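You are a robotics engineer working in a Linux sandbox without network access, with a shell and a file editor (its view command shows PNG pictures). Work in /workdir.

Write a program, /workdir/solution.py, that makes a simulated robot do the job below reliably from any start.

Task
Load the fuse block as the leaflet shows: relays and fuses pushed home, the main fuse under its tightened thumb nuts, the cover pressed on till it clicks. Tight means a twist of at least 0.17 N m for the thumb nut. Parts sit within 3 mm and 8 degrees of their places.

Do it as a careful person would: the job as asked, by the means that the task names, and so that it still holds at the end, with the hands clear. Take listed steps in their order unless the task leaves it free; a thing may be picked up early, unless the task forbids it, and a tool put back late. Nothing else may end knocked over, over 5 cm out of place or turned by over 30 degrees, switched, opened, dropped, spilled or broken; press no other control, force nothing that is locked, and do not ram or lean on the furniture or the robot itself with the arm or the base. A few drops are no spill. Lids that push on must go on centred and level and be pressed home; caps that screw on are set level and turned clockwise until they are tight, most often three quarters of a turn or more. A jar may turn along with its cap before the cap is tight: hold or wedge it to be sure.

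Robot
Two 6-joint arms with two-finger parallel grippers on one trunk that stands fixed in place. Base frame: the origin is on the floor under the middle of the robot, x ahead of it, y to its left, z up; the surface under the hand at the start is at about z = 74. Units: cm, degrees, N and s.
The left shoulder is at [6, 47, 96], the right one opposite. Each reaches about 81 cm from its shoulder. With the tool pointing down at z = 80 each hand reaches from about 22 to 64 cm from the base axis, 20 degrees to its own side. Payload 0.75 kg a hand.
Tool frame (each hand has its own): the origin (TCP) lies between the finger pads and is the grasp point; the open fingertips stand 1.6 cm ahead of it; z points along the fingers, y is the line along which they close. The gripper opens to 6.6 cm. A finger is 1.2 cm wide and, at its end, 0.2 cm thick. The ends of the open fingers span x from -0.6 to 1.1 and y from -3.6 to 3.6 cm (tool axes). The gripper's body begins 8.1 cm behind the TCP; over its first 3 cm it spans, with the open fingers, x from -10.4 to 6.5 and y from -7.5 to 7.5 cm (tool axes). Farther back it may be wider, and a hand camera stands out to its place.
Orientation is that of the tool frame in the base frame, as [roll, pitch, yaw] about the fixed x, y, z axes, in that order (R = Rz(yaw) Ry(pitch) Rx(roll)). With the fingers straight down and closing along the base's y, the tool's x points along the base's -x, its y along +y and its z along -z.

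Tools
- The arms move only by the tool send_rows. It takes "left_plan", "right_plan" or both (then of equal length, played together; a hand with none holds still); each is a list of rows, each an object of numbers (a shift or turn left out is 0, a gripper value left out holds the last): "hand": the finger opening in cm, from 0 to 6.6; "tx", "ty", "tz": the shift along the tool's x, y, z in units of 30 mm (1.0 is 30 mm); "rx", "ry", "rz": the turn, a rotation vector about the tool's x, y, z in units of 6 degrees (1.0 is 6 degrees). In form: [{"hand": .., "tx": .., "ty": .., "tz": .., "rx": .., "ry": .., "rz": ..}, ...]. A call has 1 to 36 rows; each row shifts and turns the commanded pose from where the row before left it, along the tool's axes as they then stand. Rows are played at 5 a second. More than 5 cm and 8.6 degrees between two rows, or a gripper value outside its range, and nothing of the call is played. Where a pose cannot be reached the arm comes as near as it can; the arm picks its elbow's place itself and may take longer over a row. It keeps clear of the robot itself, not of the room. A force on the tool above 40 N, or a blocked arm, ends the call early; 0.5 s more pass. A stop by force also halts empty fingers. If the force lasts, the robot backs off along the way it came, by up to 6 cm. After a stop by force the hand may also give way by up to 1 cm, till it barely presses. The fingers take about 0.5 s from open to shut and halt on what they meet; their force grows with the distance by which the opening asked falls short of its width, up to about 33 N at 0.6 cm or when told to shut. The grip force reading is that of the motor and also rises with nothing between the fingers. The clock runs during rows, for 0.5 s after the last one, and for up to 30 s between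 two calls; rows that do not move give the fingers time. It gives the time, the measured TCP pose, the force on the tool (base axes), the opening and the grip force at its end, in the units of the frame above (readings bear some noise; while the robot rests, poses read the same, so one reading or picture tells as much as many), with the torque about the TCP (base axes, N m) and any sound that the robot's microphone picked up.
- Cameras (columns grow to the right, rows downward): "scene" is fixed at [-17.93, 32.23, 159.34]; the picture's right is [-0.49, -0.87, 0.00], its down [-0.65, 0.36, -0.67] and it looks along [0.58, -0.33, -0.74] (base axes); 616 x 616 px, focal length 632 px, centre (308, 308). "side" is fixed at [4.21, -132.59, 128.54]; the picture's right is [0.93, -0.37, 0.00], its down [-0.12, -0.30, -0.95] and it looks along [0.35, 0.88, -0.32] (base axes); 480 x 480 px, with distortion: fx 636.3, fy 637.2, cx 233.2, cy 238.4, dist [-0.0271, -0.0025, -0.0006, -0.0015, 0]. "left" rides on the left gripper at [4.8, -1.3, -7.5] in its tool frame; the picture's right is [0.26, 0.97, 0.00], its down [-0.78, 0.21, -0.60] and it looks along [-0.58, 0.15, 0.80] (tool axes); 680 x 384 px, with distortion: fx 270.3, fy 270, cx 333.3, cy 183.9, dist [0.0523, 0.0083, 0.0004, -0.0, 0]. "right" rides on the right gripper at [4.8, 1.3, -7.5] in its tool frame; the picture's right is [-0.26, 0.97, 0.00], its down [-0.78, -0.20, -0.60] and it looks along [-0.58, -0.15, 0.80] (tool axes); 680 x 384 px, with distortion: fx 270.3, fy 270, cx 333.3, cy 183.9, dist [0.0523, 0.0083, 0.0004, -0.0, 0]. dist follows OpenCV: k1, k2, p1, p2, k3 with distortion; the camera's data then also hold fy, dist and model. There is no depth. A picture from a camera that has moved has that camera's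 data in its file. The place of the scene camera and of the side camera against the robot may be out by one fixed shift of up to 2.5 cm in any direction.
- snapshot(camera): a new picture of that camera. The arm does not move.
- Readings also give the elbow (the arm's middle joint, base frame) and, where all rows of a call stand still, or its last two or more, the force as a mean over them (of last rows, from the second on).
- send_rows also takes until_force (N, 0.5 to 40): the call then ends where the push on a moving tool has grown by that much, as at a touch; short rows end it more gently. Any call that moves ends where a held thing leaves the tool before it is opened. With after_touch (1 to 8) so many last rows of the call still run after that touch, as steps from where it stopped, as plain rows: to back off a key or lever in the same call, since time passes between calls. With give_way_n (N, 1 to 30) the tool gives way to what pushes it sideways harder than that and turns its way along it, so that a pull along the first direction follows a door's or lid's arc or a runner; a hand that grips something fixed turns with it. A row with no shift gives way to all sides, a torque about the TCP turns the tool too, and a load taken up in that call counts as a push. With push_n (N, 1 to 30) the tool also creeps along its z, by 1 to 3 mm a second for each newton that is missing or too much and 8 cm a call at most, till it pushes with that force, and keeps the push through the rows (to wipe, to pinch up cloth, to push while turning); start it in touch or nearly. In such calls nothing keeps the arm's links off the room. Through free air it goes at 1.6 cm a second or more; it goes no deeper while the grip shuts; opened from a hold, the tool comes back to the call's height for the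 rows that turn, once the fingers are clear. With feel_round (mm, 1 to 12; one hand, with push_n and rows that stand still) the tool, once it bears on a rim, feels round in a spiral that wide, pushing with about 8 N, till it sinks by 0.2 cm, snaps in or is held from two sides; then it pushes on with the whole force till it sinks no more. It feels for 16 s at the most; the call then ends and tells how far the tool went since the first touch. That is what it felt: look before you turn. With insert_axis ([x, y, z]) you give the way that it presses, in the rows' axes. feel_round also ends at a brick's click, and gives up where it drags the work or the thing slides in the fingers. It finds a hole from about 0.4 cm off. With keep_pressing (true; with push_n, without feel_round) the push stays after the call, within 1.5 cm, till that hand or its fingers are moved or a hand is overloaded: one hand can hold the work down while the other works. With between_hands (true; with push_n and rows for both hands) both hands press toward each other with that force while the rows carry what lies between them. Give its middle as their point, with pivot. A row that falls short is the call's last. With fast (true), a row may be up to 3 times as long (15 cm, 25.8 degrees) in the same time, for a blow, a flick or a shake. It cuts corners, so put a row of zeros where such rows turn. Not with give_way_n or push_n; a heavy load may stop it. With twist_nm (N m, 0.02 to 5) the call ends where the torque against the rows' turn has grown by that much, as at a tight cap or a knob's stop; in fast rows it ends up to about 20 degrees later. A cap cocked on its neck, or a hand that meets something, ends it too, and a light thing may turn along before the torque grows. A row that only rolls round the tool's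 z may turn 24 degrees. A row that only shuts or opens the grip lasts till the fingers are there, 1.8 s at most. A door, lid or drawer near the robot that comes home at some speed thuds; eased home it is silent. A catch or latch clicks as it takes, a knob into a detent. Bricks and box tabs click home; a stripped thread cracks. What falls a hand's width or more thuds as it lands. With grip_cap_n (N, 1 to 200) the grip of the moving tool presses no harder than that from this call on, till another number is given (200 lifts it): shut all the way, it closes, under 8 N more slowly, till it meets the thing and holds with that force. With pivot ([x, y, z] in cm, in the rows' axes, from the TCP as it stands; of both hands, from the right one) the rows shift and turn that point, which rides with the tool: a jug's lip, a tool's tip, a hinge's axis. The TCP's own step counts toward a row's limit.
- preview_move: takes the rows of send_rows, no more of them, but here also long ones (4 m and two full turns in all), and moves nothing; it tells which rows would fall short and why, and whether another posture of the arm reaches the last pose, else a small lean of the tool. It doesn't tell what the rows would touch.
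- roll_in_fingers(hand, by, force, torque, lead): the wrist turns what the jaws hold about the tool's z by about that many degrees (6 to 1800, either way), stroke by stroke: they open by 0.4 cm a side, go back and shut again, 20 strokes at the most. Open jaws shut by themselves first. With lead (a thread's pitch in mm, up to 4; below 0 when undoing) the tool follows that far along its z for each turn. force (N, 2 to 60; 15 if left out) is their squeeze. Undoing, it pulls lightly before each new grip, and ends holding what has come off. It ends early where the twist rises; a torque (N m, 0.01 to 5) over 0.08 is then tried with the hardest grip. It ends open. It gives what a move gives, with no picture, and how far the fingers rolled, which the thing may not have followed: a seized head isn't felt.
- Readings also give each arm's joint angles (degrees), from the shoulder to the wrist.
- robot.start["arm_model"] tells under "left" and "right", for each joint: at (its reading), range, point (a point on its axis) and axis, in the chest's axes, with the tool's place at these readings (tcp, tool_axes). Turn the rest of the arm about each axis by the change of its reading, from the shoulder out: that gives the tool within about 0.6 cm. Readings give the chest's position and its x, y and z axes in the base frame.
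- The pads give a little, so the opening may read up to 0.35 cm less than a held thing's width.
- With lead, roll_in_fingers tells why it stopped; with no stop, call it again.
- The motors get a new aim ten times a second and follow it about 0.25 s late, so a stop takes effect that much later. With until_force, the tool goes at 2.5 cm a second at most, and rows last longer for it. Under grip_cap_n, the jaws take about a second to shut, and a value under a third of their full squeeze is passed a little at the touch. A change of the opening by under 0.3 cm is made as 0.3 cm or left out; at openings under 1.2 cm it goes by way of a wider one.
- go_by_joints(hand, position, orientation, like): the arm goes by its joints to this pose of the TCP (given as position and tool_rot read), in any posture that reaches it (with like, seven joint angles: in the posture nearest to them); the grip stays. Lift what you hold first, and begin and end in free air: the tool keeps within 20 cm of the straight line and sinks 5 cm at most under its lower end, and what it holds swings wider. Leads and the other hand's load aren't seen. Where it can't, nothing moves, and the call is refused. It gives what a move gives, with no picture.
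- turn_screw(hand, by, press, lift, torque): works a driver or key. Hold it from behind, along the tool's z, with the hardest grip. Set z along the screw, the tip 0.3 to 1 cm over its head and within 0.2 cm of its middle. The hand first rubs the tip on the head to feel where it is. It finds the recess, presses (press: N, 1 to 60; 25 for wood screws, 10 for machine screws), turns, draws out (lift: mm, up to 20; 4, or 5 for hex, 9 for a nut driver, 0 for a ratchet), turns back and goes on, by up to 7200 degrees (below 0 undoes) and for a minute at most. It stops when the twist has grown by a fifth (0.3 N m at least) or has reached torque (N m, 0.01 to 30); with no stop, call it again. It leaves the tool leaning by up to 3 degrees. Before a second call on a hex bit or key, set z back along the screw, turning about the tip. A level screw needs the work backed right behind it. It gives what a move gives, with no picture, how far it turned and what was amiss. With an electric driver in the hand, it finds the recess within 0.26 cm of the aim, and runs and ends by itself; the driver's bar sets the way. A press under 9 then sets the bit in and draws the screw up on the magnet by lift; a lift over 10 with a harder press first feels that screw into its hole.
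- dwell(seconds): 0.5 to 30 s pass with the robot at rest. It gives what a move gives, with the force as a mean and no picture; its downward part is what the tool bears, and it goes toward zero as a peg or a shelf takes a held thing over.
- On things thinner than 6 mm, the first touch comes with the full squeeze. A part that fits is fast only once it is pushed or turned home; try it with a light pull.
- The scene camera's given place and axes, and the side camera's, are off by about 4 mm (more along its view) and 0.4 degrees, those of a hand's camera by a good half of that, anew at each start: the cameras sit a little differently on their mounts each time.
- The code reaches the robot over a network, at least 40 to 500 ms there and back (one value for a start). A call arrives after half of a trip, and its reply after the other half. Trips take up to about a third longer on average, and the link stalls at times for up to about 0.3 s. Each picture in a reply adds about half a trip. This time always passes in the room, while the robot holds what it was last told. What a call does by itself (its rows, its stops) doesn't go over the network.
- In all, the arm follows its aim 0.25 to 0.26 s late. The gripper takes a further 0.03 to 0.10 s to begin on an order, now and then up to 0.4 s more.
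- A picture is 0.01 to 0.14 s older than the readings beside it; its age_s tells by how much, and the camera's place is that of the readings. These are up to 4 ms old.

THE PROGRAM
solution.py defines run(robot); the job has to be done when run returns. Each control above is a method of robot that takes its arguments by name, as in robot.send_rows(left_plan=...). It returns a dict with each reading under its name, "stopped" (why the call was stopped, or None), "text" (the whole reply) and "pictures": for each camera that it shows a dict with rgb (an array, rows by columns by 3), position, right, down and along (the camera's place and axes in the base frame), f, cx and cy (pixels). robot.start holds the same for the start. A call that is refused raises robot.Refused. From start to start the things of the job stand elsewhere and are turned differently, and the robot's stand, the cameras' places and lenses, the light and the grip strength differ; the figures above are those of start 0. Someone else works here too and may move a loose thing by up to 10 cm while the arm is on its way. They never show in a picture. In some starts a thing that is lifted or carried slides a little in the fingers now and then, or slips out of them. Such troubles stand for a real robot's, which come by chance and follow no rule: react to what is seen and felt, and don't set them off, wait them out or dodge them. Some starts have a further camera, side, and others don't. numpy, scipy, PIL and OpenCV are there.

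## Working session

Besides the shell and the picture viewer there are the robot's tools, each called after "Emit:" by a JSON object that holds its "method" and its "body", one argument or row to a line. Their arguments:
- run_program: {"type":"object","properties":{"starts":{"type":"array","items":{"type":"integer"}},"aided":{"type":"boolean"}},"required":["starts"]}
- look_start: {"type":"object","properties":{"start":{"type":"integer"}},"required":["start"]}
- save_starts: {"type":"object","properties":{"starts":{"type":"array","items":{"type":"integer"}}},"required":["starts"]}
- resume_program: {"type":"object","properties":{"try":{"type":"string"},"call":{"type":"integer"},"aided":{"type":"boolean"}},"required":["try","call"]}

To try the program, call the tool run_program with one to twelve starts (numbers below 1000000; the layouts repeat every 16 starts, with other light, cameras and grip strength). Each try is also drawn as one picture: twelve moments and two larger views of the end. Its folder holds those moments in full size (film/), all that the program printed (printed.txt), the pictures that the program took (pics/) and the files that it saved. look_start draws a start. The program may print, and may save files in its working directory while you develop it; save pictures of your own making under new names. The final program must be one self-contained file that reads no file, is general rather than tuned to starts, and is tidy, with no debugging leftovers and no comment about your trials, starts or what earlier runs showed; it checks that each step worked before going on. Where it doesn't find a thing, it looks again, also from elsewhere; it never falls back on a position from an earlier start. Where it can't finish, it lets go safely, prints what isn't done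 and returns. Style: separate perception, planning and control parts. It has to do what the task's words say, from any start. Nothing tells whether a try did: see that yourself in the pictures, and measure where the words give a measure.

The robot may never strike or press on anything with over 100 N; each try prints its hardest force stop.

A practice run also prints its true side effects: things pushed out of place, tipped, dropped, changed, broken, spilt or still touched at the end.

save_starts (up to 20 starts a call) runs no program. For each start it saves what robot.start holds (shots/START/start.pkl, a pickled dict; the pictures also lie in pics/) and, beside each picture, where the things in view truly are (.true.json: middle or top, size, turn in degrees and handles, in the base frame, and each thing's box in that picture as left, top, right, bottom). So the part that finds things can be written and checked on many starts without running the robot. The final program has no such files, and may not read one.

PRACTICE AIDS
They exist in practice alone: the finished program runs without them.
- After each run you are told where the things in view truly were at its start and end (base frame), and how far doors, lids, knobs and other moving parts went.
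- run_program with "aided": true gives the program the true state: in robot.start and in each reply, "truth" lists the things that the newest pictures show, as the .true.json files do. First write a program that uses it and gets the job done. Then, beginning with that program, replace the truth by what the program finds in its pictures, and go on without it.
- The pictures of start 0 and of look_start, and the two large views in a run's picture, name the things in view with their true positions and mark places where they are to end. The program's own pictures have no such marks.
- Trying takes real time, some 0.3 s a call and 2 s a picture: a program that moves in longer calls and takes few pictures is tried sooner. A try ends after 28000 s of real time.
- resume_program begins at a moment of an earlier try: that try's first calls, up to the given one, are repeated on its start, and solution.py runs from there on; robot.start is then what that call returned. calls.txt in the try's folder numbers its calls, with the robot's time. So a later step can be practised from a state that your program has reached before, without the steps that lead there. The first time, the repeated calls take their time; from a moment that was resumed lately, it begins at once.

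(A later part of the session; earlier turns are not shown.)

```bash
cd /workdir && ls && wc -l src/*.py exp/*.py dev/*.py && cat build.py && cat exp/trace.py && cat dev/an.py
```

```text
build.py
dev
exp
old
pics
runs
shots
solution.py
src
start0
   94 src/a_geometry.py
   71 src/b_print.py
  103 src/c_kit.py
   92 src/c_shot.py
  148 src/d_shot.py
  147 src/e_belief.py
  146 src/f_arm.py
   42 exp/common.py
   16 exp/e1.py
   46 exp/e2.py
   25 exp/e3.py
    8 exp/e4.py
   71 exp/percept0.py
   12 exp/trace.py
   22 dev/an.py
   17 dev/an1.py
   21 dev/an2.py
   67 dev/ba.py
   20 dev/base.py
   64 dev/blk.py
   64 dev/fing.py
   36 dev/fing2.py
   82 dev/font.py
   30 dev/kin.py
   20 dev/mosaic.py
   50 dev/tex.py
   49 dev/tops.py
   27 dev/viz.py
 1590 total
import sys,glob,re
args=sys.argv[1:]; final=args==['final']
parts=[open(f).read().strip('\n') for f in sorted(glob.glob('/workdir/src/*.py'))]
if not final: parts+=[open(f).read().strip('\n') for f in ['/workdir/exp/trace.py']+args]
text='\n\n\n'.join(parts)+'\n'
text=re.sub(r'^ *#D .*\n','',text,flags=re.M) if final else re.sub(r'^( *)#D ',r'\1',text,flags=re.M)
open('/workdir/solution.py','w').write(text)
import pickle as _pickle, traceback as _tb, sys as _sys
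LOG=[]
def trace(tag, **k):
    if 'pic' in k:
        p=dict(k['pic']); p['png']=cv2.imencode('.png',np.ascontiguousarray(p.pop('rgb')))[1]; k['pic']=p
    f=_sys._getframe(1); where=[]
    while f and f.f_code.co_name!='run': where.append(f.f_code.co_name); f=f.f_back
    LOG.append(dict(tag=tag, where=where[::-1], **k))
def save(): _pickle.dump(LOG, open('log.pkl','wb'))
def say(*a):
    s=' '.join(np.array2string(np.asarray(x),precision=2,suppress_small=True,floatmode='fixed',sign=' ',max_line_width=200) if isinstance(x,(np.ndarray,float,np.floating)) else str(x) for x in a)
    LOG.append(dict(tag='say',text=s))
import glob,sys,pickle,re,os,time
sys.path.insert(0,'/workdir/dev')
exec(compile(re.sub(r'^( *)#D ',r'\1','\n\n\n'.join(open(f).read() for f in sorted(glob.glob('/workdir/src/*.py'))),flags=re.M),'src','exec'))
exec(open('/workdir/exp/trace.py').read())
from viz import sheet
np.set_printoptions(precision=2,suppress=True,linewidth=220,sign=' ',floatmode='fixed')
def load(run):
    L=pickle.load(open(f'/workdir/runs/{run}/log.pkl','rb'))
    if isinstance(L,dict): return L
    for l in L:
        if 'pic' in l and 'png' in l['pic']: l['pic']=Lazy(l['pic'])
    return L
class Lazy(dict):
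    def __missing__(s,k):
        if k=='rgb': return cv2.imdecode(s['png'],1)
        raise KeyError(k)
def last(n=None):
    R=sorted(os.listdir('/workdir/runs')); n=n or R[-1][:3]
    return [r for r in R if r.startswith(f'{int(n):03d}')]
def restore(l):
    b=Belief(); b.mean,b.cov,b.spans=l['mean'].copy(),l['cov'].copy(),dict(l['spans'])
    return b,Shot(l['pic'],l['side'],l['read'],l['mount'])
```

```bash
cd /workdir && cat src/a_geometry.py src/b_print.py src/c_kit.py
```

```text
"""Loads the fuse block: relays, fuses, the main fuse under its thumb nuts, then the cover."""

from dataclasses import dataclass

import cv2
import numpy as np
from scipy.spatial.transform import Rotation

# ======================================================================================
# Geometry: poses are 4 x 4 matrices, lengths are in cm, angles in degrees
# ======================================================================================


def frame(rot=None, pos=None):
    pose = np.eye(4)
    if rot is not None:
        pose[:3, :3] = rot
    if pos is not None:
        pose[:3, 3] = pos
    return pose


def shift(x=0.0, y=0.0, z=0.0):
    return frame(pos=(x, y, z))


def turn(axis, degrees):
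    return frame(Rotation.from_euler(axis, degrees, degrees=True).as_matrix())


def level(x, y, yaw, z):
    return shift(x, y, z) @ turn("z", yaw)


def down(yaw=0.0, lean=0.0):
    """The tool pointing down, turned by `yaw` and leaning about the line along which it closes."""
    return turn("z", yaw) @ turn("y", lean) @ frame(np.diag([-1.0, 1.0, -1.0]))


def inv(pose):
    rot = pose[:3, :3].T
    return frame(rot, -rot @ pose[:3, 3])


def carry(pose, points):
    return np.asarray(points, float) @ pose[:3, :3].T + pose[:3, 3]


def from_step(step):
    """The pose made of a shift and a rotation vector."""
    return frame(Rotation.from_rotvec(step[3:], degrees=True).as_matrix(), step[:3])


def to_step(pose):
    return np.r_[pose[:3, 3], Rotation.from_matrix(pose[:3, :3]).as_rotvec(degrees=True)]


def nudged(pose, step):
    """The pose shifted, and turned about its own origin, along the room's axes."""
    return frame(from_step(step)[:3, :3] @ pose[:3, :3], pose[:3, 3] + step[:3])


def between(start, end):
    """The step that nudges `start` to `end`."""
    return to_step(frame(end[:3, :3] @ start[:3, :3].T, end[:3, 3] - start[:3, 3]))


def heading(pose):
    return np.degrees(np.arctan2(pose[1, 0] - pose[0, 1], pose[0, 0] + pose[1, 1]))


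def wrap(angle, period=360.0):
    return (angle + period / 2) % period - period / 2


def norm(vector):
    return float(np.linalg.norm(vector))


def robust_fit(misses, count):
    """Fits `count` unknowns, each expected within 0 +- 1, so that pairs of scaled misses vanish.

    Gives the solution, its covariance and the size of each pair that is left.
    """
    x, weights = np.zeros(count), 1.0
    for tolerance in (30.0, 15.0, 8.0, 4.0, 2.5, 2.5, 2.5):
        now = misses(x)
        slope = np.stack([(misses(x + d) - now) / 1e-4 for d in np.eye(count) * 1e-4], -1)
        now, slope = (now.T * weights).T.ravel(), (slope.T * weights).T.reshape(-1, count)
        spread = np.linalg.inv(slope.T @ slope + np.eye(count))
        x = x - spread @ (slope.T @ now + x)
        left = np.linalg.norm(misses(x), axis=1)
        weights = 1 / (1 + (left / tolerance) ** 2)
    return x, spread, left
# ======================================================================================
# The kit: what the parts look like and where the leaflet puts them
# ======================================================================================

# Centre lines of the printed letters, in hundredths of the type size.
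STROKES = {
    "0": "28,64 16,61 11,48 11,20 17,8 28,4 38,8 44,20 44,48 39,61 28,64",
    "1": "11,54 30,62 30,5 / 11,5 46,5",
    "2": "11,55 18,62 29,65 41,61 44,48 39,38 18,20 9,7 46,6",
    "3": "11,55 18,62 28,65 40,61 45,52 36,37 25,35 38,33 46,20 41,7 29,4 16,7 10,14",
    "4": "40,5 40,62 33,62 6,20 49,19",
    "5": "43,63 13,63 12,36 31,40 42,36 47,21 41,9 30,4 17,7 11,13",
    "6": "43,59 33,65 20,62 12,50 10,30 16,10 29,4 42,8 46,22 42,36 29,38 15,33",
    "7": "9,63 45,62 31,37 23,20 20,6",
    "A": "11,5 32,63 40,63 61,5 / 20,23 52,23",
    "D": "14,6 14,63 36,63 53,56 61,35 54,14 38,6 14,6",
    "I": "14,6 14,63",
    "K": "14,5 14,63 / 58,64 14,22 / 33,37 61,4",
    "M": "13,6 13,63 20,63 41,6 63,63 70,63 70,6",
    "N": "13,6 13,63 18,63 54,6 59,6 59,63",
    "P": "14,6 14,63 40,63 52,58 56,47 52,35 40,30 14,30",
    "U": "13,63 13,25 19,10 36,5 53,10 59,25 59,63",
    "V": "10,63 31,6 36,6 57,63",
}
ADVANCE = {" ": 27.8, "I": 27.8, "M": 83.3, "P": 66.7, "V": 66.7, **dict.fromkeys("ADKNU", 72.2)}


class Drawing:
    """A level face as seen from above, x up and y to the left; `marks` are its telling patches."""

    FINE = 4

    def __init__(self, half, res, ground):
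        self.res = res
        self.middle = np.round(np.array(half) / res).astype(int)
        self.canvas = np.full((*((2 * self.middle + 1) * self.FINE), np.size(ground)), ground, np.float32)
        self.marks = []
        self._blurred = {}

    def _corners(self, points):
        cells = (self.middle - np.array(points) / self.res + 0.5) * self.FINE - 0.5
        return np.round(cells[:, ::-1] * 16).astype(np.int32)

    def box(self, x, y, half_x, half_y, shade):
        trim = 0.5 * self.res / self.FINE
        signs = np.array([(1, 1), (1, -1), (-1, -1), (-1, 1)])
        corners = self._corners((x, y) + signs * (half_x - trim, half_y - trim))
        cv2.fillConvexPoly(self.canvas, corners, shade, cv2.LINE_8, 4)

    def text(self, words, x, y, size, shade=1.0):
        """Writes words centred on (x, y); gives each letter's middle and half size."""
        widths = [ADVANCE.get(c, 55.6) - 5.5 * (words[i:i + 2] == " A") for i, c in enumerate(words)]
        unit, letters = size / 100, []
        left = y + sum(widths) * unit / 2
        thick = max(1, round(13.0 * unit / self.res * self.FINE))
        for letter, width in zip(words, widths):
            if letter != " ":
                for stroke in STROKES[letter].split("/"):
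                    line = np.array([p.split(",") for p in stroke.split()], float)
                    points = np.c_[x + (line[:, 1] - 34.4) * unit, left - line[:, 0] * unit]
                    cv2.polylines(self.canvas, [self._corners(points)], False, shade, thick, cv2.LINE_8, 4)
                letters.append((x, left - width * unit / 2, 0.45 * size, max(width, 50) * unit / 2 + 0.04))
            left -= width * unit
        return letters

    def picture(self, blur=0.0):
        key = round(max(blur / self.res, 0.5) * 2) / 2
        if key not in self._blurred:
            small = cv2.resize(self.canvas, None, fx=1 / self.FINE, fy=1 / self.FINE, interpolation=cv2.INTER_AREA)
            self._blurred[key] = cv2.GaussianBlur(small, (0, 0), key)
        return self._blurred[key]
@dataclass(frozen=True)
class Shape:
    """A plug-in part's housing. Its frame lies in the middle of its top, the label upright from -x."""

    half: tuple
    body: float
    blades: float
    type_size: float
    hole: tuple
    outline: tuple
    slots: tuple


LARGE = Shape((1.4, 1.4), 2.5, 1.1, 0.64, (1.22, 0.95), (1.5, 1.5),
              ((0.81, 0, 0.138, 0.412), (0, 0.84, 0.412, 0.138), (0, -0.84, 0.412, 0.138), (-0.83, 0, 0.412, 0.138)))
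SMALL = Shape((0.78, 1.15), 2.6, 1.1, 0.46, (0.53, 1.07), (0.868, 1.25),
              ((0, 0.7, 0.412, 0.138), (0, 0, 0.412, 0.138), (0.45, -0.745, 0.138, 0.345), (-0.45, -0.745, 0.138, 0.345)))
FUSE = Shape((0.45, 1.46), 2.2, 1.25, 0.868, (0.13, 1.3), (0.54, 1.555),
             ((0, 0.82, 0.138, 0.5), (0, -0.82, 0.138, 0.5)))


class Kind:
    """A sort of plug-in part, known by its colour and its label."""

    def __init__(self, name, shape, colour, lines, ink):
        self.name, self.shape, self.colour = name, shape, colour
        self.label, self.letters = (Drawing((1.5, 1.5), res, 0.8 - 0.5 * ink) for res in (0.03, 0.02))
        for row, words in enumerate(lines):
            x, y = 0.01 + 0.696 * ((len(lines) - 1) / 2 - row), 0.04 * shape.type_size - 0.005 * len(lines) + 0.005
            self.label.text(words, x, y, shape.type_size, ink)
            self.letters.marks += self.letters.text(words, x, y, shape.type_size, ink)
        reach = np.abs(self.letters.marks)
        self.label.marks = [(0.0, 0.0, *(reach[:, :2] + reach[:, 2:]).max(0) + (0.0, 0.08))]


WHITE = Kind("white relay", LARGE, (235, 235, 235), ("12V", "70A"), 0.0)
BLACK = Kind("black relay", LARGE, (55, 55, 58), ("12V", "40A"), 1.0)
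BLUE = Kind("blue relay", SMALL, (50, 100, 215), ("12V 20A",), 1.0)
BROWN = Kind("brown relay", SMALL, (130, 80, 55), ("12V 30A",), 1.0)
AMPS = {amps: Kind(f"{amps} A fuse", FUSE, colour, (str(amps),), ink) for amps, colour, ink in (
    (20, (220, 205, 70), 0.0), (30, (60, 160, 80), 1.0), (40, (230, 145, 55), 0.0),
    (50, (205, 50, 50), 1.0), (60, (50, 95, 205), 1.0))}


@dataclass(frozen=True)
class Place:
    """A hole in the tray or a socket in the block, with the kind of part that belongs in it."""

    name: str
    kind: Kind
    x: float
    y: float

    @property
    def top(self):
        """The pose of a part that sits home in it."""
        return shift(self.x, self.y, self.kind.shape.body)


TABLE_Z, TRAY_Z, BLOCK_Z = 74.0, 75.78, 78.5

HOLES = [Place(kind.name, kind, x, 11.0 - 5.5 * column)
         for x, row in ((5.45, (WHITE, BLACK, BLACK, BLUE, BLUE)),
                        (-0.35, (AMPS[50], AMPS[60], AMPS[60], BROWN, BROWN)),
                        (-5.15, (AMPS[20], AMPS[20], AMPS[30], AMPS[30], AMPS[40])))
         for column, kind in enumerate(row)]

RELAY_SOCKETS = ([Place(f"K{k + 1}", kind, 5.41, 8.31 - 4.61 * k) for k, kind in enumerate((BLACK, WHITE, BLACK))]
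                 + [Place(f"K{k + 4}", kind, 1.0, 8.6 - 3.4 * k) for k, kind in enumerate((BLUE, BROWN, BROWN, BLUE))])
FUSE_SOCKETS = [Place(f"{amps} A", AMPS[amps], x, 8.6 - 3.4 * k)
                for x, row in ((-2.8, (30, 60, 20, 40)), (-6.0, (20, 50, 30, 60))) for k, amps in enumerate(row)]
STUDS = ((2.35, -7.7), (-2.75, -7.7))


def block_print(res):
    face = Drawing((7.8, 10.6), res, 0.3)
    for socket in RELAY_SOCKETS + FUSE_SOCKETS:
        x, y, (half_x, half_y) = socket.x, socket.y, socket.kind.shape.outline
        face.box(x, y, half_x + 0.022, half_y + 0.022, 1.0)
        face.box(x, y, half_x - 0.022, half_y - 0.022, 0.3)
        for dx, dy, slot_x, slot_y in socket.kind.shape.slots:
            face.box(x + dx, y + dy, slot_x + 0.035, slot_y + 0.035, 1.0)
            face.box(x + dx, y + dy, slot_x - 0.04, slot_y - 0.04, 0.0)
            face.marks.append((x + dx, y + dy, slot_x + 0.2, slot_y + 0.2))
        face.marks += face.text(socket.name, x - half_x - 0.553, y + 0.015, 1.02)
    face.marks += face.text("PDU 12 V", 5.813, -7.712, 1.14) + face.text("MAIN 125 A", -5.792, -7.67, 0.92)
    return face


def hole_print(shape):
    face = Drawing((1.8, 1.8), 0.04, 0.9)
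    face.box(0.0, 0.0, *shape.hole, 0.0)
    face.marks = [(0.0, 0.0, shape.hole[0] + 0.35, shape.hole[1] + 0.35)]
    return face


def tray_sketch(filled):
    """The tray's colours, with a rim of table round it."""
    face = Drawing((9.5, 15.0), 0.25, (95, 150, 115))
    face.box(0.42, 0.0, 7.5, 13.25, (210, 210, 210))
    for hole in filled:
        face.box(hole.x, hole.y, max(hole.kind.shape.half[0], 0.8), hole.kind.shape.half[1], hole.kind.colour)
    return face
```

```bash
cd /workdir && cat src/d_shot.py src/e_belief.py
```

```text
# ======================================================================================
# Perception
# ======================================================================================


class Shot:
    """A picture. Its camera sits at `mount` on a carrier named `carrier`, whose pose reads `read`."""

    def __init__(self, picture, carrier, read=None, mount=np.eye(4)):
        self.rgb = np.array(picture["rgb"], np.float32)
        self.grey = cv2.cvtColor(self.rgb, cv2.COLOR_RGB2GRAY)
        self.focal = np.array([picture["f"], picture.get("fy", picture["f"])], float)
        self.centre = np.array([picture["cx"], picture["cy"]], float)
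        self.dist = np.array(picture.get("dist", np.zeros(5)), float)
        axes = np.column_stack([picture["right"], picture["down"], picture["along"]])
        given = frame(Rotation.from_matrix(axes).as_matrix(), picture["position"])
        self.carrier, self.read, self.mount = carrier, given if read is None else read, mount

    def pixels(self, points):
        """Where points given in the camera's frame appear."""
        depth = np.maximum(points[..., 2], 1e-3)
        x, y = np.clip(points[..., 0] / depth, -3, 3), np.clip(points[..., 1] / depth, -3, 3)
        k1, k2, p1, p2, k3 = self.dist
        r2 = x * x + y * y
        gain = 1 + r2 * (k1 + r2 * (k2 + r2 * k3))
        u = x * gain + 2 * p1 * x * y + p2 * (r2 + 2 * x * x)
        v = y * gain + p1 * (r2 + 2 * y * y) + 2 * p2 * x * y
        return np.stack([u, v], -1) * self.focal + self.centre

    def inside(self, pixels, margin=2):
        size = np.array(self.grey.shape[::-1])
        return ((pixels >= margin) & (pixels <= size - 1 - margin)).all(-1)

    def from_above(self, image, seen, middle, res):
        """The face whose pose in the camera is `seen`, as if seen from above, and where it is in view."""
        x, y = np.meshgrid(*[(m - np.arange(2 * m + 1)) * res for m in middle], indexing="ij")
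        where = self.pixels(carry(seen, np.stack([x, y, np.zeros_like(x)], -1)))
        return sample(image, where), self.inside(where)


def sample(image, pixels):
    where = pixels.astype(np.float32)
    return cv2.remap(image, where[..., 0], where[..., 1], cv2.INTER_LINEAR, borderMode=cv2.BORDER_REPLICATE)


def blurred(image, sigma):
    return cv2.GaussianBlur(image, (0, 0), sigma)


def tints(rgb):
    """Two hues and a little of the brightness; light and colour cast merely shift them."""
    red, green, blue = np.moveaxis(np.log(rgb + 25.0), -1, 0)
    return np.dstack([red - green, blue - green, 0.1 * (red + green + blue)]).astype(np.float32)


def strokes(grey, res):
    """Fine print at an even contrast."""
    fine = blurred(grey, 0.08 / res) - blurred(grey, 0.3 / res)
    return fine / np.sqrt(blurred(fine * fine, 0.6 / res) + (0.3 * fine.std()) ** 2 + 1e-9)


def greenness(rgb):
    return np.clip(rgb[..., 1] - (rgb[..., 0] + rgb[..., 2]) / 2, 0, 40)


def peak(scores):
    """The highest score and its place, between cells."""
    _, best, _, (col, row) = cv2.minMaxLoc(scores)
    if not (0 < row < scores.shape[0] - 1 and 0 < col < scores.shape[1] - 1):
        return -1.0, np.array([row, col], float)
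    near = scores[row - 1:row + 2, col - 1:col + 2].astype(float)
    slope = np.array([near[2, 1] - near[0, 1], near[1, 2] - near[1, 0]]) / 2
    cross = (near[2, 2] - near[2, 0] - near[0, 2] + near[0, 0]) / 4
    bend = np.array([[near[2, 1] + near[0, 1] - 2 * best, cross], [cross, near[1, 2] + near[1, 0] - 2 * best]])
    return best, np.array([row, col]) + np.clip(-np.linalg.pinv(bend) @ slope, -1, 1)


def search(shot, seen, drawing, reach, yaws, lifts=(0.0,)):
    """Places near `seen` where a whole drawing may lie, as (score, pose in the camera), best first."""
    res, pad = drawing.res, int(reach / drawing.res) + 1
    coloured = drawing.canvas.shape[2] == 3
    image, prepare = (shot.rgb, tints) if coloured else (shot.grey, lambda grey: strokes(grey, res))
    image = blurred(image, max(0.5, 0.4 * res * shot.focal[0] / norm(seen[:3, 3])))
    pattern, found = prepare(drawing.picture()), []
    for guess in (seen @ level(0, 0, yaw, lift) for yaw in yaws for lift in lifts):
        view, valid = shot.from_above(image, guess, drawing.middle + pad, res)
        if valid.any():
            view = prepare(view)
            view[~valid] = view[valid].mean(0)
            view += 0.02 * np.indices(view.shape).sum(0).astype(np.float32).__mod__(2)
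            score, place = peak(cv2.matchTemplate(view, pattern, cv2.TM_CCOEFF_NORMED))
            found.append((score, guess @ shift(*(pad - place) * res)))
    return sorted(found, key=lambda entry: -entry[0])


def match_marks(shot, seen, drawing, reach, least):
    """Finds a drawing's marks within `reach` of where `seen` puts them: (point, pixel) each."""
    res, pad, found = drawing.res, int(np.ceil(reach / drawing.res)) + 1, []
    for x, y, half_x, half_y in drawing.marks:
        cell, size = np.round(np.array([(x, y), (half_x, half_y)]) / res).astype(int)
        point = np.r_[cell * res, 0.0]
        centre, (r0, c0), (r1, c1) = carry(seen, point), drawing.middle - cell - size, drawing.middle - cell + size + 1
        if centre[2] < 1.0 or not shot.inside(shot.pixels(centre)):
            continue
        window, valid = shot.from_above(shot.grey, seen @ shift(*point), size + pad, res)
        pattern = drawing.picture(0.9 * norm(centre) / shot.focal[0])[r0:r1, c0:c1]
        score, place = peak(cv2.matchTemplate(window, pattern, cv2.TM_CCOEFF_NORMED))
        row, col = np.round(place).astype(int)
        if score >= least and valid[row:row + 2 * size[0], col:col + 2 * size[1]].all():
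            found.append((point, shot.pixels(carry(seen, point + np.r_[(pad - place) * res, 0.0]))))
    return found


def edges(lines, count=12):
    """Points along lines, and the same points moved on a little."""
    along = np.linspace(0.1, 0.9, count)[:, None]
    points = np.vstack([np.add(a, np.subtract(b, a) * along) for a, b in lines])
    return np.stack([points, points + np.repeat([np.subtract(b, a) for a, b in lines], count, 0) * 0.01])


def contrast(shot, image, outline, width):
    """How much brighter `image` is to the left of an outline (in the camera's frame) than to its right."""
    here, ahead = shot.pixels(outline)
    across = (ahead - here)[..., ::-1] * (1, -1)
    across *= width / (np.linalg.norm(across, axis=-1, keepdims=True) + 1e-9)
    return (sample(image, here + across) - sample(image, here - across)).mean(-1)


def lattice(*counts):
    """Whole-numbered points from -count to count along each axis."""
    return np.stack(np.meshgrid(*[np.arange(-c, c + 1) for c in counts]), -1).reshape(-1, len(counts))


def finger_outline(gap):
    corners = np.array([(1.48, 1.43, -1.0), (0.93, 0.38, 1.6), (0.93, 0.0, 1.6), (0.0, 0.0, 1.6), (-0.93, 0.26, -1.0)])
    lines = [(corners[a] + (0, gap / 2, 0), corners[b] + (0, gap / 2, 0)) for a, b in ((0, 1), (2, 3), (3, 4))]
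    return edges(lines + [(b * (1, -1, 1), a * (1, -1, 1)) for a, b in lines])


def find_mount(shot, gap):
    """Where a hand's camera truly sits, from the fingertips against the table; None if they don't show."""
    outline, offset, seen = finger_outline(gap), np.zeros(3), inv(shot.mount)
    for step, width in ((0.12, 3.0), (0.04, 1.0), (0.012, 1.0)):
        trials = offset + lattice(6, 6, 6) * step
        image = blurred(-greenness(shot.rgb), width)
        scores = contrast(shot, image, carry(seen, outline[:, None] - trials[:, None]), width)
        offset = trials[scores.argmax()]
    return shift(*offset) @ shot.mount if scores.max() > 6.0 and norm(offset) < 0.9 else None
class Belief:
    """A Gaussian estimate of the arms' reading errors and of where the block and the tray stand."""

    def __init__(self):
        self.mean, self.cov, self.spans = np.zeros(0), np.zeros((0, 0)), {}

    def __getitem__(self, name):
        return self.mean[self.spans[name]]

    def reset(self, name, value, sigma):
        if name not in self.spans:
            self.spans[name] = len(self.mean) + np.arange(len(value))
            self.mean, self.cov = np.pad(self.mean, (0, len(value))), np.pad(self.cov, (0, len(value)))
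        span = self.spans[name]
        self.mean[span], self.cov[span], self.cov[:, span] = value, 0.0, 0.0
        self.loosen(name, sigma)

    def loosen(self, name, sigma):
        self.cov[self.spans[name], self.spans[name]] += np.square(sigma)

    def fit(self, names, misses):
        """The named values that best explain the misses, what is left of these, and a way to adopt them."""
        span = np.concatenate([self.spans[name] for name in names])
        root = np.linalg.cholesky(self.cov[np.ix_(span, span)])
        step, spread, left = robust_fit(lambda x: misses(self.mean[span] + root @ x), len(span))

        def adopt():
            gain = self.cov[:, span] @ np.linalg.inv(root).T
            self.mean += gain @ step
            self.cov += gain @ (spread - np.eye(len(span))) @ gain.T

        return self.mean[span] + root @ step, left, adopt

    def camera(self, shot):
        return nudged(shot.read, self[shot.carrier]) @ shot.mount


class Holder:
    """The block or the tray: a level thing with places, some of them filled with parts."""

    name, height, enough = "", 0.0, 0

    def __init__(self, belief):
        self.belief, self.filled = belief, []

    @property
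    def pose(self):
        return level(*self.belief[self.name], self.height)

    def faces(self):
        """What there is to see: (pose on the thing, drawing, how far it may be off)."""
        return [(place.top, place.kind.label, 0.04) for place in self.filled]

    def _follow(self, shot, seen, reaches):
        """Closes in on the marks from a guess; gives the number that agree and a way to adopt the result."""
        def seen_with(values):
            return inv(nudged(shot.read, values[:6]) @ shot.mount) @ level(*values[6:], self.height)

        for reach in reaches:
            found = [(carry(pose, point), pixel, play) for pose, drawing, play in self.faces()
                     for point, pixel in match_marks(shot, seen @ pose, drawing, reach, 0.62 if reach > 0.2 else 0.72)]
            if not found:
                return 0, None
            points, pixels, play = map(np.array, zip(*found))
            noise = np.hypot(0.3, (play + 0.1 * reach) * shot.focal[0] / carry(seen, points)[:, 2])[:, None]
            values, left, adopt = self.belief.fit(
                (shot.carrier, self.name), lambda v: (shot.pixels(carry(seen_with(v), points)) - pixels) / noise)
            seen = seen_with(values)
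        #D trace('follow', name=self.name, n=len(left), good=int((left < 2.5).sum()), left=np.median(left), seen=seen)
        return int((left < 2.5).sum()), adopt

    def track(self, shot, reaches=(0.4, 0.12)):
        """Refines the estimate from a picture in which the thing is about where it was expected."""
        count, adopt = self._follow(shot, inv(self.belief.camera(shot)) @ self.pose, reaches)
        if count >= self.enough:
            adopt()
        return count >= self.enough


class Block(Holder):
    name, height, enough = "block", BLOCK_Z, 9

    def __init__(self, belief):
        super().__init__(belief)
        self.print, self.coarse = block_print(0.04), block_print(0.1)

    def faces(self):
        return [(np.eye(4), self.print, 0.0)] + super().faces()

    def find(self, shot, reach, swing):
        """Looks for the block's print within `reach` and `swing` of where it was expected."""
        seen = inv(self.belief.camera(shot)) @ self.pose
        guesses = search(shot, seen, self.coarse, reach, np.arange(-swing, swing + 1, 3), (-1.4, -0.7, 0.0, 0.7, 1.4))
        results = [self._follow(shot, guess, (0.5, 0.25, 0.12)) for _, guess in guesses[:4]]
        count, adopt = max(results, key=lambda result: result[0], default=(0, None))
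        if count >= 2 * self.enough:
            adopt()
        return count >= 2 * self.enough


class Tray(Holder):
    name, height, enough = "tray", TRAY_Z, 2

    def __init__(self, belief):
        super().__init__(belief)
        self.filled = list(HOLES)
        self.holes = {shape: hole_print(shape) for shape in (LARGE, SMALL, FUSE)}

    def faces(self):
        empty = [hole for hole in HOLES if hole not in self.filled]
        return super().faces() + [(shift(hole.x, hole.y), self.holes[hole.kind.shape], 0.03) for hole in empty]

    def spot(self, shot, middle, reach):
        """Looks for the tray's colours within `reach` of a point, turned any way."""
        camera = self.belief.camera(shot)
        seen = inv(camera) @ shift(*middle, TRAY_Z + 1.0)
        guesses = search(shot, seen, tray_sketch(self.filled), reach, range(-180, 180, 4))
        #D trace('spot', score=guesses[0][0], pose=camera @ guesses[0][1])
        if not guesses or guesses[0][0] < 0.5:
            return False
        pose = camera @ guesses[0][1]
        self.belief.reset(self.name, [*pose[:2, 3], heading(pose)], [2.5, 2.5, 4.0])
        return True

    def find(self, shot):
        """Looks for the tray a few centimetres round where it was expected."""
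        seen = inv(self.belief.camera(shot)) @ self.pose
        guesses = search(shot, seen @ shift(z=1.5), tray_sketch(self.filled), 5.0, range(-12, 13, 3))
        starts = [seen] + [guess @ shift(z=-1.5) for _, guess in guesses[:2]]
        count, adopt = max((self._follow(shot, start, (1.3, 0.5, 0.15)) for start in starts), key=lambda r: r[0])
        if count >= 6:
            adopt()
        return count >= 6


def find_top(shot, kind, seen, slack, reach=0.6):
    """The pose in the camera of a part's top near `seen`, free to shift and turn by about `slack`."""
    start = seen
    for drawing, within, least in ((kind.label, reach, 0.6), (kind.letters, 0.12, 0.65), (kind.letters, 0.05, 0.7)):
        found = match_marks(shot, seen, drawing, within, least)
        if len(found) < 0.6 * len(drawing.marks):
            return None
        points, pixels = map(np.array, zip(*found))
        step, _, _ = robust_fit(
            lambda x: (shot.pixels(carry(start @ from_step(x * slack), points)) - pixels) / 0.2, 6)
        seen = start @ from_step(step * slack)
    return seen
```

```bash
cd /workdir && cat src/f_arm.py
```

```text
# ======================================================================================
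# Control
# ======================================================================================


class Trouble(Exception):
    """A step didn't work out."""


class Chain:
    """The kinematics of one arm, as its readings see it."""

    def __init__(self, model, chest):
        self.real = [k for k, axis in enumerate(model["axis"]) if norm(axis) > 0.5]
        self.rest, self.limits = np.array(model["at"])[self.real], np.array(model["range"])[self.real]
        self.points = carry(chest, np.array(model["point"])[self.real])
        self.axes = np.array([chest[:3, :3] @ model["axis"][k] / norm(model["axis"][k]) for k in self.real])
        self.tool = chest @ frame(Rotation.from_matrix(np.transpose(model["tool_axes"])).as_matrix(), model["tcp"])

    def forward(self, joints):
        """The tool's pose, and its step for a degree of each joint."""
        turns = Rotation.from_rotvec(self.axes * (joints - self.rest)[:, None], degrees=True).as_matrix()
        pose, points, axes = np.eye(4), [], []
        for point, axis, rot in zip(self.points, self.axes, turns):
            points.append(carry(pose, point))
            axes.append(pose[:3, :3] @ axis)
            pose = pose @ frame(rot, point - rot @ point)
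        pose = pose @ self.tool
        return pose, np.hstack([np.radians(np.cross(axes, pose[:3, 3] - points)), axes]).T

    def inverse(self, goal, joints):
        """Joint angles near the given ones for a pose, and how far they fall short of it."""
        weights = np.array([1.0, 1.0, 1.0, 0.3, 0.3, 0.3])
        for _ in range(60):
            pose, slope = self.forward(joints)
            miss, slope = between(pose, goal) * weights, slope * weights[:, None]
            if norm(miss) < 1e-3:
                break
            step = np.linalg.solve(slope.T @ slope + 2e-4 * np.eye(6), slope.T @ miss)
            joints = np.clip(joints + step * min(1.0, 15.0 / np.abs(step).max()), *self.limits.T)
        return joints, norm(miss)


class Arm:
    """One arm. Poses are true ones in the room, but for `read` and `aim`, which the robot deals in.

    The joints are soft and stick, so the aim is put ahead of the goal, joint by joint: by the sag,
    by the lead that overcomes friction, and by what a wanted push winds them up.
    """

    SPRING = np.array([3.8, 3.8, 5.0, 1.2, 1.5, 1.2])    # N m per degree
    BAND = np.array([0.12, 0.88, 0.3, 0.12, 0.16, 0.1])  # degrees of lead that set a joint going
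    OPEN = 6.6

    def __init__(self, robot, side, belief):
        self.robot, self.side, self.belief = robot, side, belief
        start = robot.start
        chest = frame(np.transpose(start["chest axes"]), start["chest position"])
        self.chain = Chain(start["arm_model"][side], chest)
        self.sag = np.array([0.0, -1.15, -0.6, 0.0, 0.0, 0.0])
        self._note(start)
        self.aim = self.looked_from = self.read
        self.mount = inv(self.read) @ Shot(start["pictures"][side], side).read
        belief.reset(side, np.zeros(6), [0.7, 0.7, 0.7, 3.0, 3.0, 3.0])

    @property
    def pose(self):
        return nudged(self.read, self.belief[self.side])

    def _note(self, reply):
        def reading(name):
            return np.array(reply[f"{self.side}_{name}"], float)

        self.reply, self.gap, self.force = reply, float(reading("finger_gap")), reading("force")
        self.read = turn("xyz", reading("tool_rot"))
        self.read[:3, 3] = reading("position")
        self.joints, _ = self.chain.inverse(self.read, reading("joint angles")[self.chain.real])

    def solve(self, goal):
        """Joint angles that truly bring the tool to a pose, and how far they fall short."""
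        return self.chain.inverse(nudged(goal, -self.belief[self.side]), self.joints)

    def jump(self, goal):
        """Goes through free air by the joints, which also tells exactly where the aim lies."""
        angles = Rotation.from_matrix(goal[:3, :3]).as_euler("xyz", degrees=True)
        self._note(self.robot.go_by_joints(hand=self.side, position=goal[:3, 3].tolist(), orientation=angles.tolist(),
                                           like=self.reply[f"{self.side}_joint angles"]))
        self.aim = goal

    def _send(self, legs, still=1, gap=None, **options):
        """Leads the aim along (pose, cm per row) legs."""
        rows, aim = [], self.aim
        for goal, pace in legs:
            step = between(aim, goal)
            count = int(max(1, np.ceil(norm(step[:3]) / pace), np.ceil(norm(step[3:]) / min(8.0, 2.0 + 2.0 * pace))))
            for pose in [nudged(aim, step * k / count) for k in range(1, count + 1)]:
                row = to_step(inv(aim) @ pose) / (3, 3, 3, 6, 6, 6)
                rows.append((dict(zip(("tx", "ty", "tz", "rx", "ry", "rz"), row.tolist())), pose))
                aim = pose
        rows += [({}, aim) for _ in range(still)]
        if gap is not None:
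            rows[0][0]["hand"] = float(np.clip(gap, 0.0, self.OPEN))
        for first in range(0, len(rows), 36):
            batch = rows[first:first + 36]
            self._note(self.robot.send_rows(**{f"{self.side}_plan": [row for row, _ in batch]}, **options))
            self.aim = self.read if self.reply["stopped"] else batch[-1][1]
            #D trace('send', side=self.side, aim=self.aim, read=self.read, pose=self.pose, force=self.force, gap=self.gap, rows=len(batch), sag=self.sag.copy(), text=self.reply['text'], stopped=self.reply['stopped'])
            if any("out of reach" in key for key in self.reply):
                self.aim = self.read
                raise Trouble(f"the {self.side} hand can't reach so far")
            if self.reply["stopped"]:
                return False
        return True

    def move(self, goal, pace=0.3, push=None, gap=None):
        """One step toward a pose; with `push` the tool bears on something with that force (N, room axes)."""
        before, (want, short) = self.joints, self.solve(goal)
        if short > 0.05:
            raise Trouble(f"the {self.side} hand can't reach so far")
        way = np.clip((want - before) / 0.04, -1.0, 1.0)
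        lead = self.sag + self.BAND * way
        if push is not None:
            lead = lead + np.degrees(self.chain.forward(want)[1][:3].T @ push) / 100 / self.SPRING
        legs = [(self.chain.forward(before + lead)[0], 1.5), (self.chain.forward(want + lead)[0], pace)]
        free = self._send(legs, gap=gap)
        if free and push is None:
            moved, left = self.joints - before, want + lead - self.joints
            sag = np.where(np.abs(moved) > 0.06, left - self.BAND * np.sign(moved),
                           np.clip(self.sag, left - self.BAND, left + self.BAND))
            self.sag += 0.7 * (sag - self.sag)
        #D trace('move', side=self.side, goal=goal, miss=between(goal, self.pose), push=push, dq=self.joints - want, way=way)
        return free

    def grip(self, gap, **options):
        self._send([], still=4, gap=gap, **options)

    def look(self):
        """A picture from the hand's camera; the reading error may have drifted with the posture."""
        step = between(self.looked_from, self.read)
        far, round_by = min(norm(step[:3]), 40.0), min(norm(step[3:]), 60.0)
        self.belief.loosen(self.side, np.repeat([0.01 + 0.015 * far + 0.005 * round_by,
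                                                 0.03 + 0.03 * far + 0.015 * round_by], 3))
        self.looked_from = self.read
        picture = self.robot.snapshot(camera=self.side)["pictures"][self.side]
        #D trace('look', side=self.side, pic=picture, read=self.read, mount=self.mount, mean=self.belief.mean.copy(), cov=self.belief.cov.copy(), spans=dict(self.belief.spans))
        return Shot(picture, self.side, self.read, self.mount)
```

```bash
cd /workdir && ls runs runs/010* && cat exp/e2.py exp/e4.py exp/common.py && head -c 3000 runs/010*/printed.txt; cat src/c_shot.py | head -20; ls old/src0
```

```text
runs:
002_start5
003_start0
004_start0
005_start1
005_start2
005_start3
005_start4
005_start5
005_start6
005_start7
005_start8
006_start0
006_start6
007_start0
007_start6
008_start0
009_start0
009_start4
009_start6
010_start6

runs/010_start6:
calls.txt
film
film.png
log.pkl
pics
printed.txt
solution.py
def run(robot):
    try: go(robot)
    finally: save()
def go(robot):
    L, R = XArm(robot,'left'), XArm(robot,'right')
    R.jump(shift(28,-42,102) @ down()); L.jump(shift(28,42,102) @ down())
    T = true_tray(robot); B = shift(47.8,-4,78.1)
    parts=list(PARTS)
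    def look_tray(tag):
        nonlocal T
        sh=L.snap(tag); seen,n,e=track_tray(sh,inv(sh.pose)@T,parts)
        print(tag,n,round(e,2))
        if seen is not None and n>=2: T=sh.pose@seen
        LOG[-1]['T']=T
    def look_block(tag,wide=False):
        nonlocal B
        sh=L.snap(tag); seen=inv(sh.pose)@B
        if wide: _,seen=search(sh,seen,BLOCK,reach=2.5,yaws=(-4,0,4),lifts=(-.7,0,.7))
        seen,n,e,_=track(sh,seen,BLOCK)
        print(tag,n,round(e,2))
        if seen is not None and n>=5: B=sh.pose@seen
        LOG[-1]['B']=B
    L.go(shift(46,2,92) @ down(90,30)); look_block('survey',True)
    L.go(shift(*T[:2,3],92)@turn('z',heading(T))@down(90,30)); look_tray('survey')
    for idx,sock,h,w,tall in ((1,(5.41,8.31),-0.2,2.8,2.5),(3,(1.0,8.6),-0.2,1.6,2.6),(12,(-2.8,8.6),0.1,0.9,2.2)):
        k,p=PARTS[idx]; G=shift(0,0.4,h)@down(90,30)
        L.go(shift(z=9)@T@shift(*p)@G,hand=w+1.6); L.go(shift(z=5)@T@shift(*p)@G,step=1); look_tray('above')
        L.go(correct(L,shift(z=2.3)@T@shift(*p)@G),step=0.3); look_tray('near')
        L.go(correct(L,shift(z=0.1)@T@shift(*p)@G),step=0.3); look_tray('at')
        L.send([{'hand':0},{},{},{}],'close'); look_tray('closed')
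        G=inv(T@shift(*p))@L.pose; print('grip',to_step(G@inv(down(90,30))).round(2),L.gap)
        parts=[q for q in parts if q[1] is not p]
        L.go(shift(z=7)@L.aim,'lift',step=0.5); L.snap('lifted')
        S=shift(*sock,tall)
        L.go(shift(z=6)@L.aim); L.go(shift(z=9)@B@S@G); L.go(shift(z=5)@B@S@G,step=1); look_block('over')
        L.go(correct(L,shift(z=3)@B@S@G),step=0.3); look_block('over2')
        L.go(correct(L,shift(z=1.6)@B@S@G),step=0.2); look_block('over3')
        print('err',to_step(inv(B@S)@L.pose@inv(G)).round(2))
        L.go(correct(L,shift(z=1.0)@B@S@G),step=0.2); look_block('touch')
        for i in range(7):
            print('err',to_step(inv(B@S)@L.pose@inv(G)).round(2),L.force.round(0),L.r['stopped'],[l for l in L.r['text'].split('\n') if 'sound' in l])
            L.go(shift(z=-0.8)@L.aim,'push',step=0.2); look_block('pushed')
        L.go(shift(z=3.5)@L.aim,'relax',step=0.5); look_block('relaxed')
        L.send([{'hand':w+1.2},{},{}],'open'); L.snap('opened')
        L.go(shift(z=9)@L.aim,'up',step=1); L.snap('left')
        L.go(shift(z=5)@L.aim)
def run(robot):
    L, R = XArm(robot,'left'), XArm(robot,'right')
    R.jump(shift(28,-42,102) @ down()); L.jump(shift(28,42,102) @ down())
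    L.go(shift(45,28,96) @ down(90,30))
    for name,d,n,step,wait,k in (('2mm',.2,40,1,1,{}),('.5mm',.05,40,1,1,{}),('2mm/4',.2,30,.05,0,{}),('2mm uf',.2,30,1,1,dict(until_force=30)),('2mm gw',.2,30,1,1,dict(give_way_n=30)),('1cm',1,10,1,1,{})):
        L.go(shift(45,0,100) @ down(90,33)); L.go(shift(45,0,96) @ down(90,33),step=0.5)
        for i in range(n): L.go(shift(z=-d) @ L.aim,name,step=step*1.001,wait=wait,**k)
    save()
import pickle
def down(yaw=0.0, lean=0.0):
    return turn('z', yaw) @ turn('y', lean) @ frame(np.diag([-1., 1., -1.]))
LOG=[]
class XArm:
    def __init__(s, robot, side):
        s.robot, s.side = robot, side
        s.take(robot.start); s.aim = s.pose.copy()
    def take(s, r):
        s.r = r; h = s.side
        s.pose = frame(Rotation.from_euler('xyz', r[h+'_tool_rot'], degrees=True).as_matrix(), r[h+'_position'])
        s.force = np.array(r.get(h+'_mean force', r[h+'_force'])); s.gap = r[h+'_finger_gap']
    def log(s, tag, **k):
        LOG.append(dict(tag=tag, side=s.side, pose=s.pose.copy(), aim=s.aim.copy(), r={a:b for a,b in s.r.items() if a not in('pictures',)}, **k))
    def jump(s, goal):
        s.take(s.robot.go_by_joints(hand=s.side, position=goal[:3,3].tolist(), orientation=Rotation.from_matrix(goal[:3,:3]).as_euler('xyz',degrees=True).tolist()))
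        s.aim = goal.copy()
    def rows(s, goal, step=4.0, swing=8.0, start=None):
        start = s.aim if start is None else start
        d = to_step(inv(start) @ goal)
        n = int(max(1, np.ceil(norm(d[:3]) / step), np.ceil(norm(d[3:]) / swing)))
        out = []
        for i in range(n):
            t = Rotation.from_rotvec(d[3:] * i / n, degrees=True).inv().apply(d[:3] / n) / 3
            out.append(dict(zip(('tx','ty','tz','rx','ry','rz'), map(float, np.r_[t, d[3:] / n / 6]))))
        return out
    def send(s, rows, tag='', **k):
        s.take(s.robot.send_rows(**{s.side+'_plan': rows}, **k))
        for r in rows:
            s.aim = s.aim @ from_step(np.array([r.get(a,0)*g for a,g in zip(('tx','ty','tz','rx','ry','rz'),(3,3,3,6,6,6))]))
        s.log(tag, opts=k, rows=rows)
    def go(s, goal, tag='', wait=1, hand=None, step=4.0, **k):
        rows = s.rows(goal, step) + [{} for _ in range(wait)]
        if hand is not None: rows[0]['hand'] = hand
        s.send(rows, tag, **k)
    def snap(s, tag='', cam=None):
        r = s.robot.snapshot(camera=cam or s.side)
        pic = r['pictures'][cam or s.side]
        s.log(tag, pic=pic, truth=r.get('truth'))
        return Shot(pic)
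def save():
    pickle.dump(LOG, open('log.pkl','wb'))
class Shot:
    """A picture with its camera; `pose` is the camera in the room frame."""

    def __init__(self, picture):
        self.rgb = np.ascontiguousarray(picture["rgb"])
        self.grey = cv2.cvtColor(self.rgb, cv2.COLOR_RGB2GRAY).astype(np.float32)
        self.focal = np.array([picture["f"], picture.get("fy", picture["f"])], float)
        self.centre = np.array([picture["cx"], picture["cy"]], float)
        self.dist = np.array(picture.get("dist", np.zeros(5)), float)
        axes = np.column_stack([picture["right"], picture["down"], picture["along"]])
        self.pose = frame(Rotation.from_matrix(axes).as_matrix(), picture["position"])

    def pixels(self, points):
        """Where points given in the camera's frame appear."""
        depth = np.maximum(points[..., 2], 1e-3)
        x, y = np.clip(points[..., 0] / depth, -3, 3), np.clip(points[..., 1] / depth, -3, 3)
        k1, k2, p1, p2, k3 = self.dist
        r2 = x * x + y * y
        gain = 1 + r2 * (k1 + r2 * (k2 + r2 * k3))
        u = x * gain + 2 * p1 * x * y + p2 * (r2 + 2 * x * x)
a_geometry.py
b_print.py
c_shot.py
```

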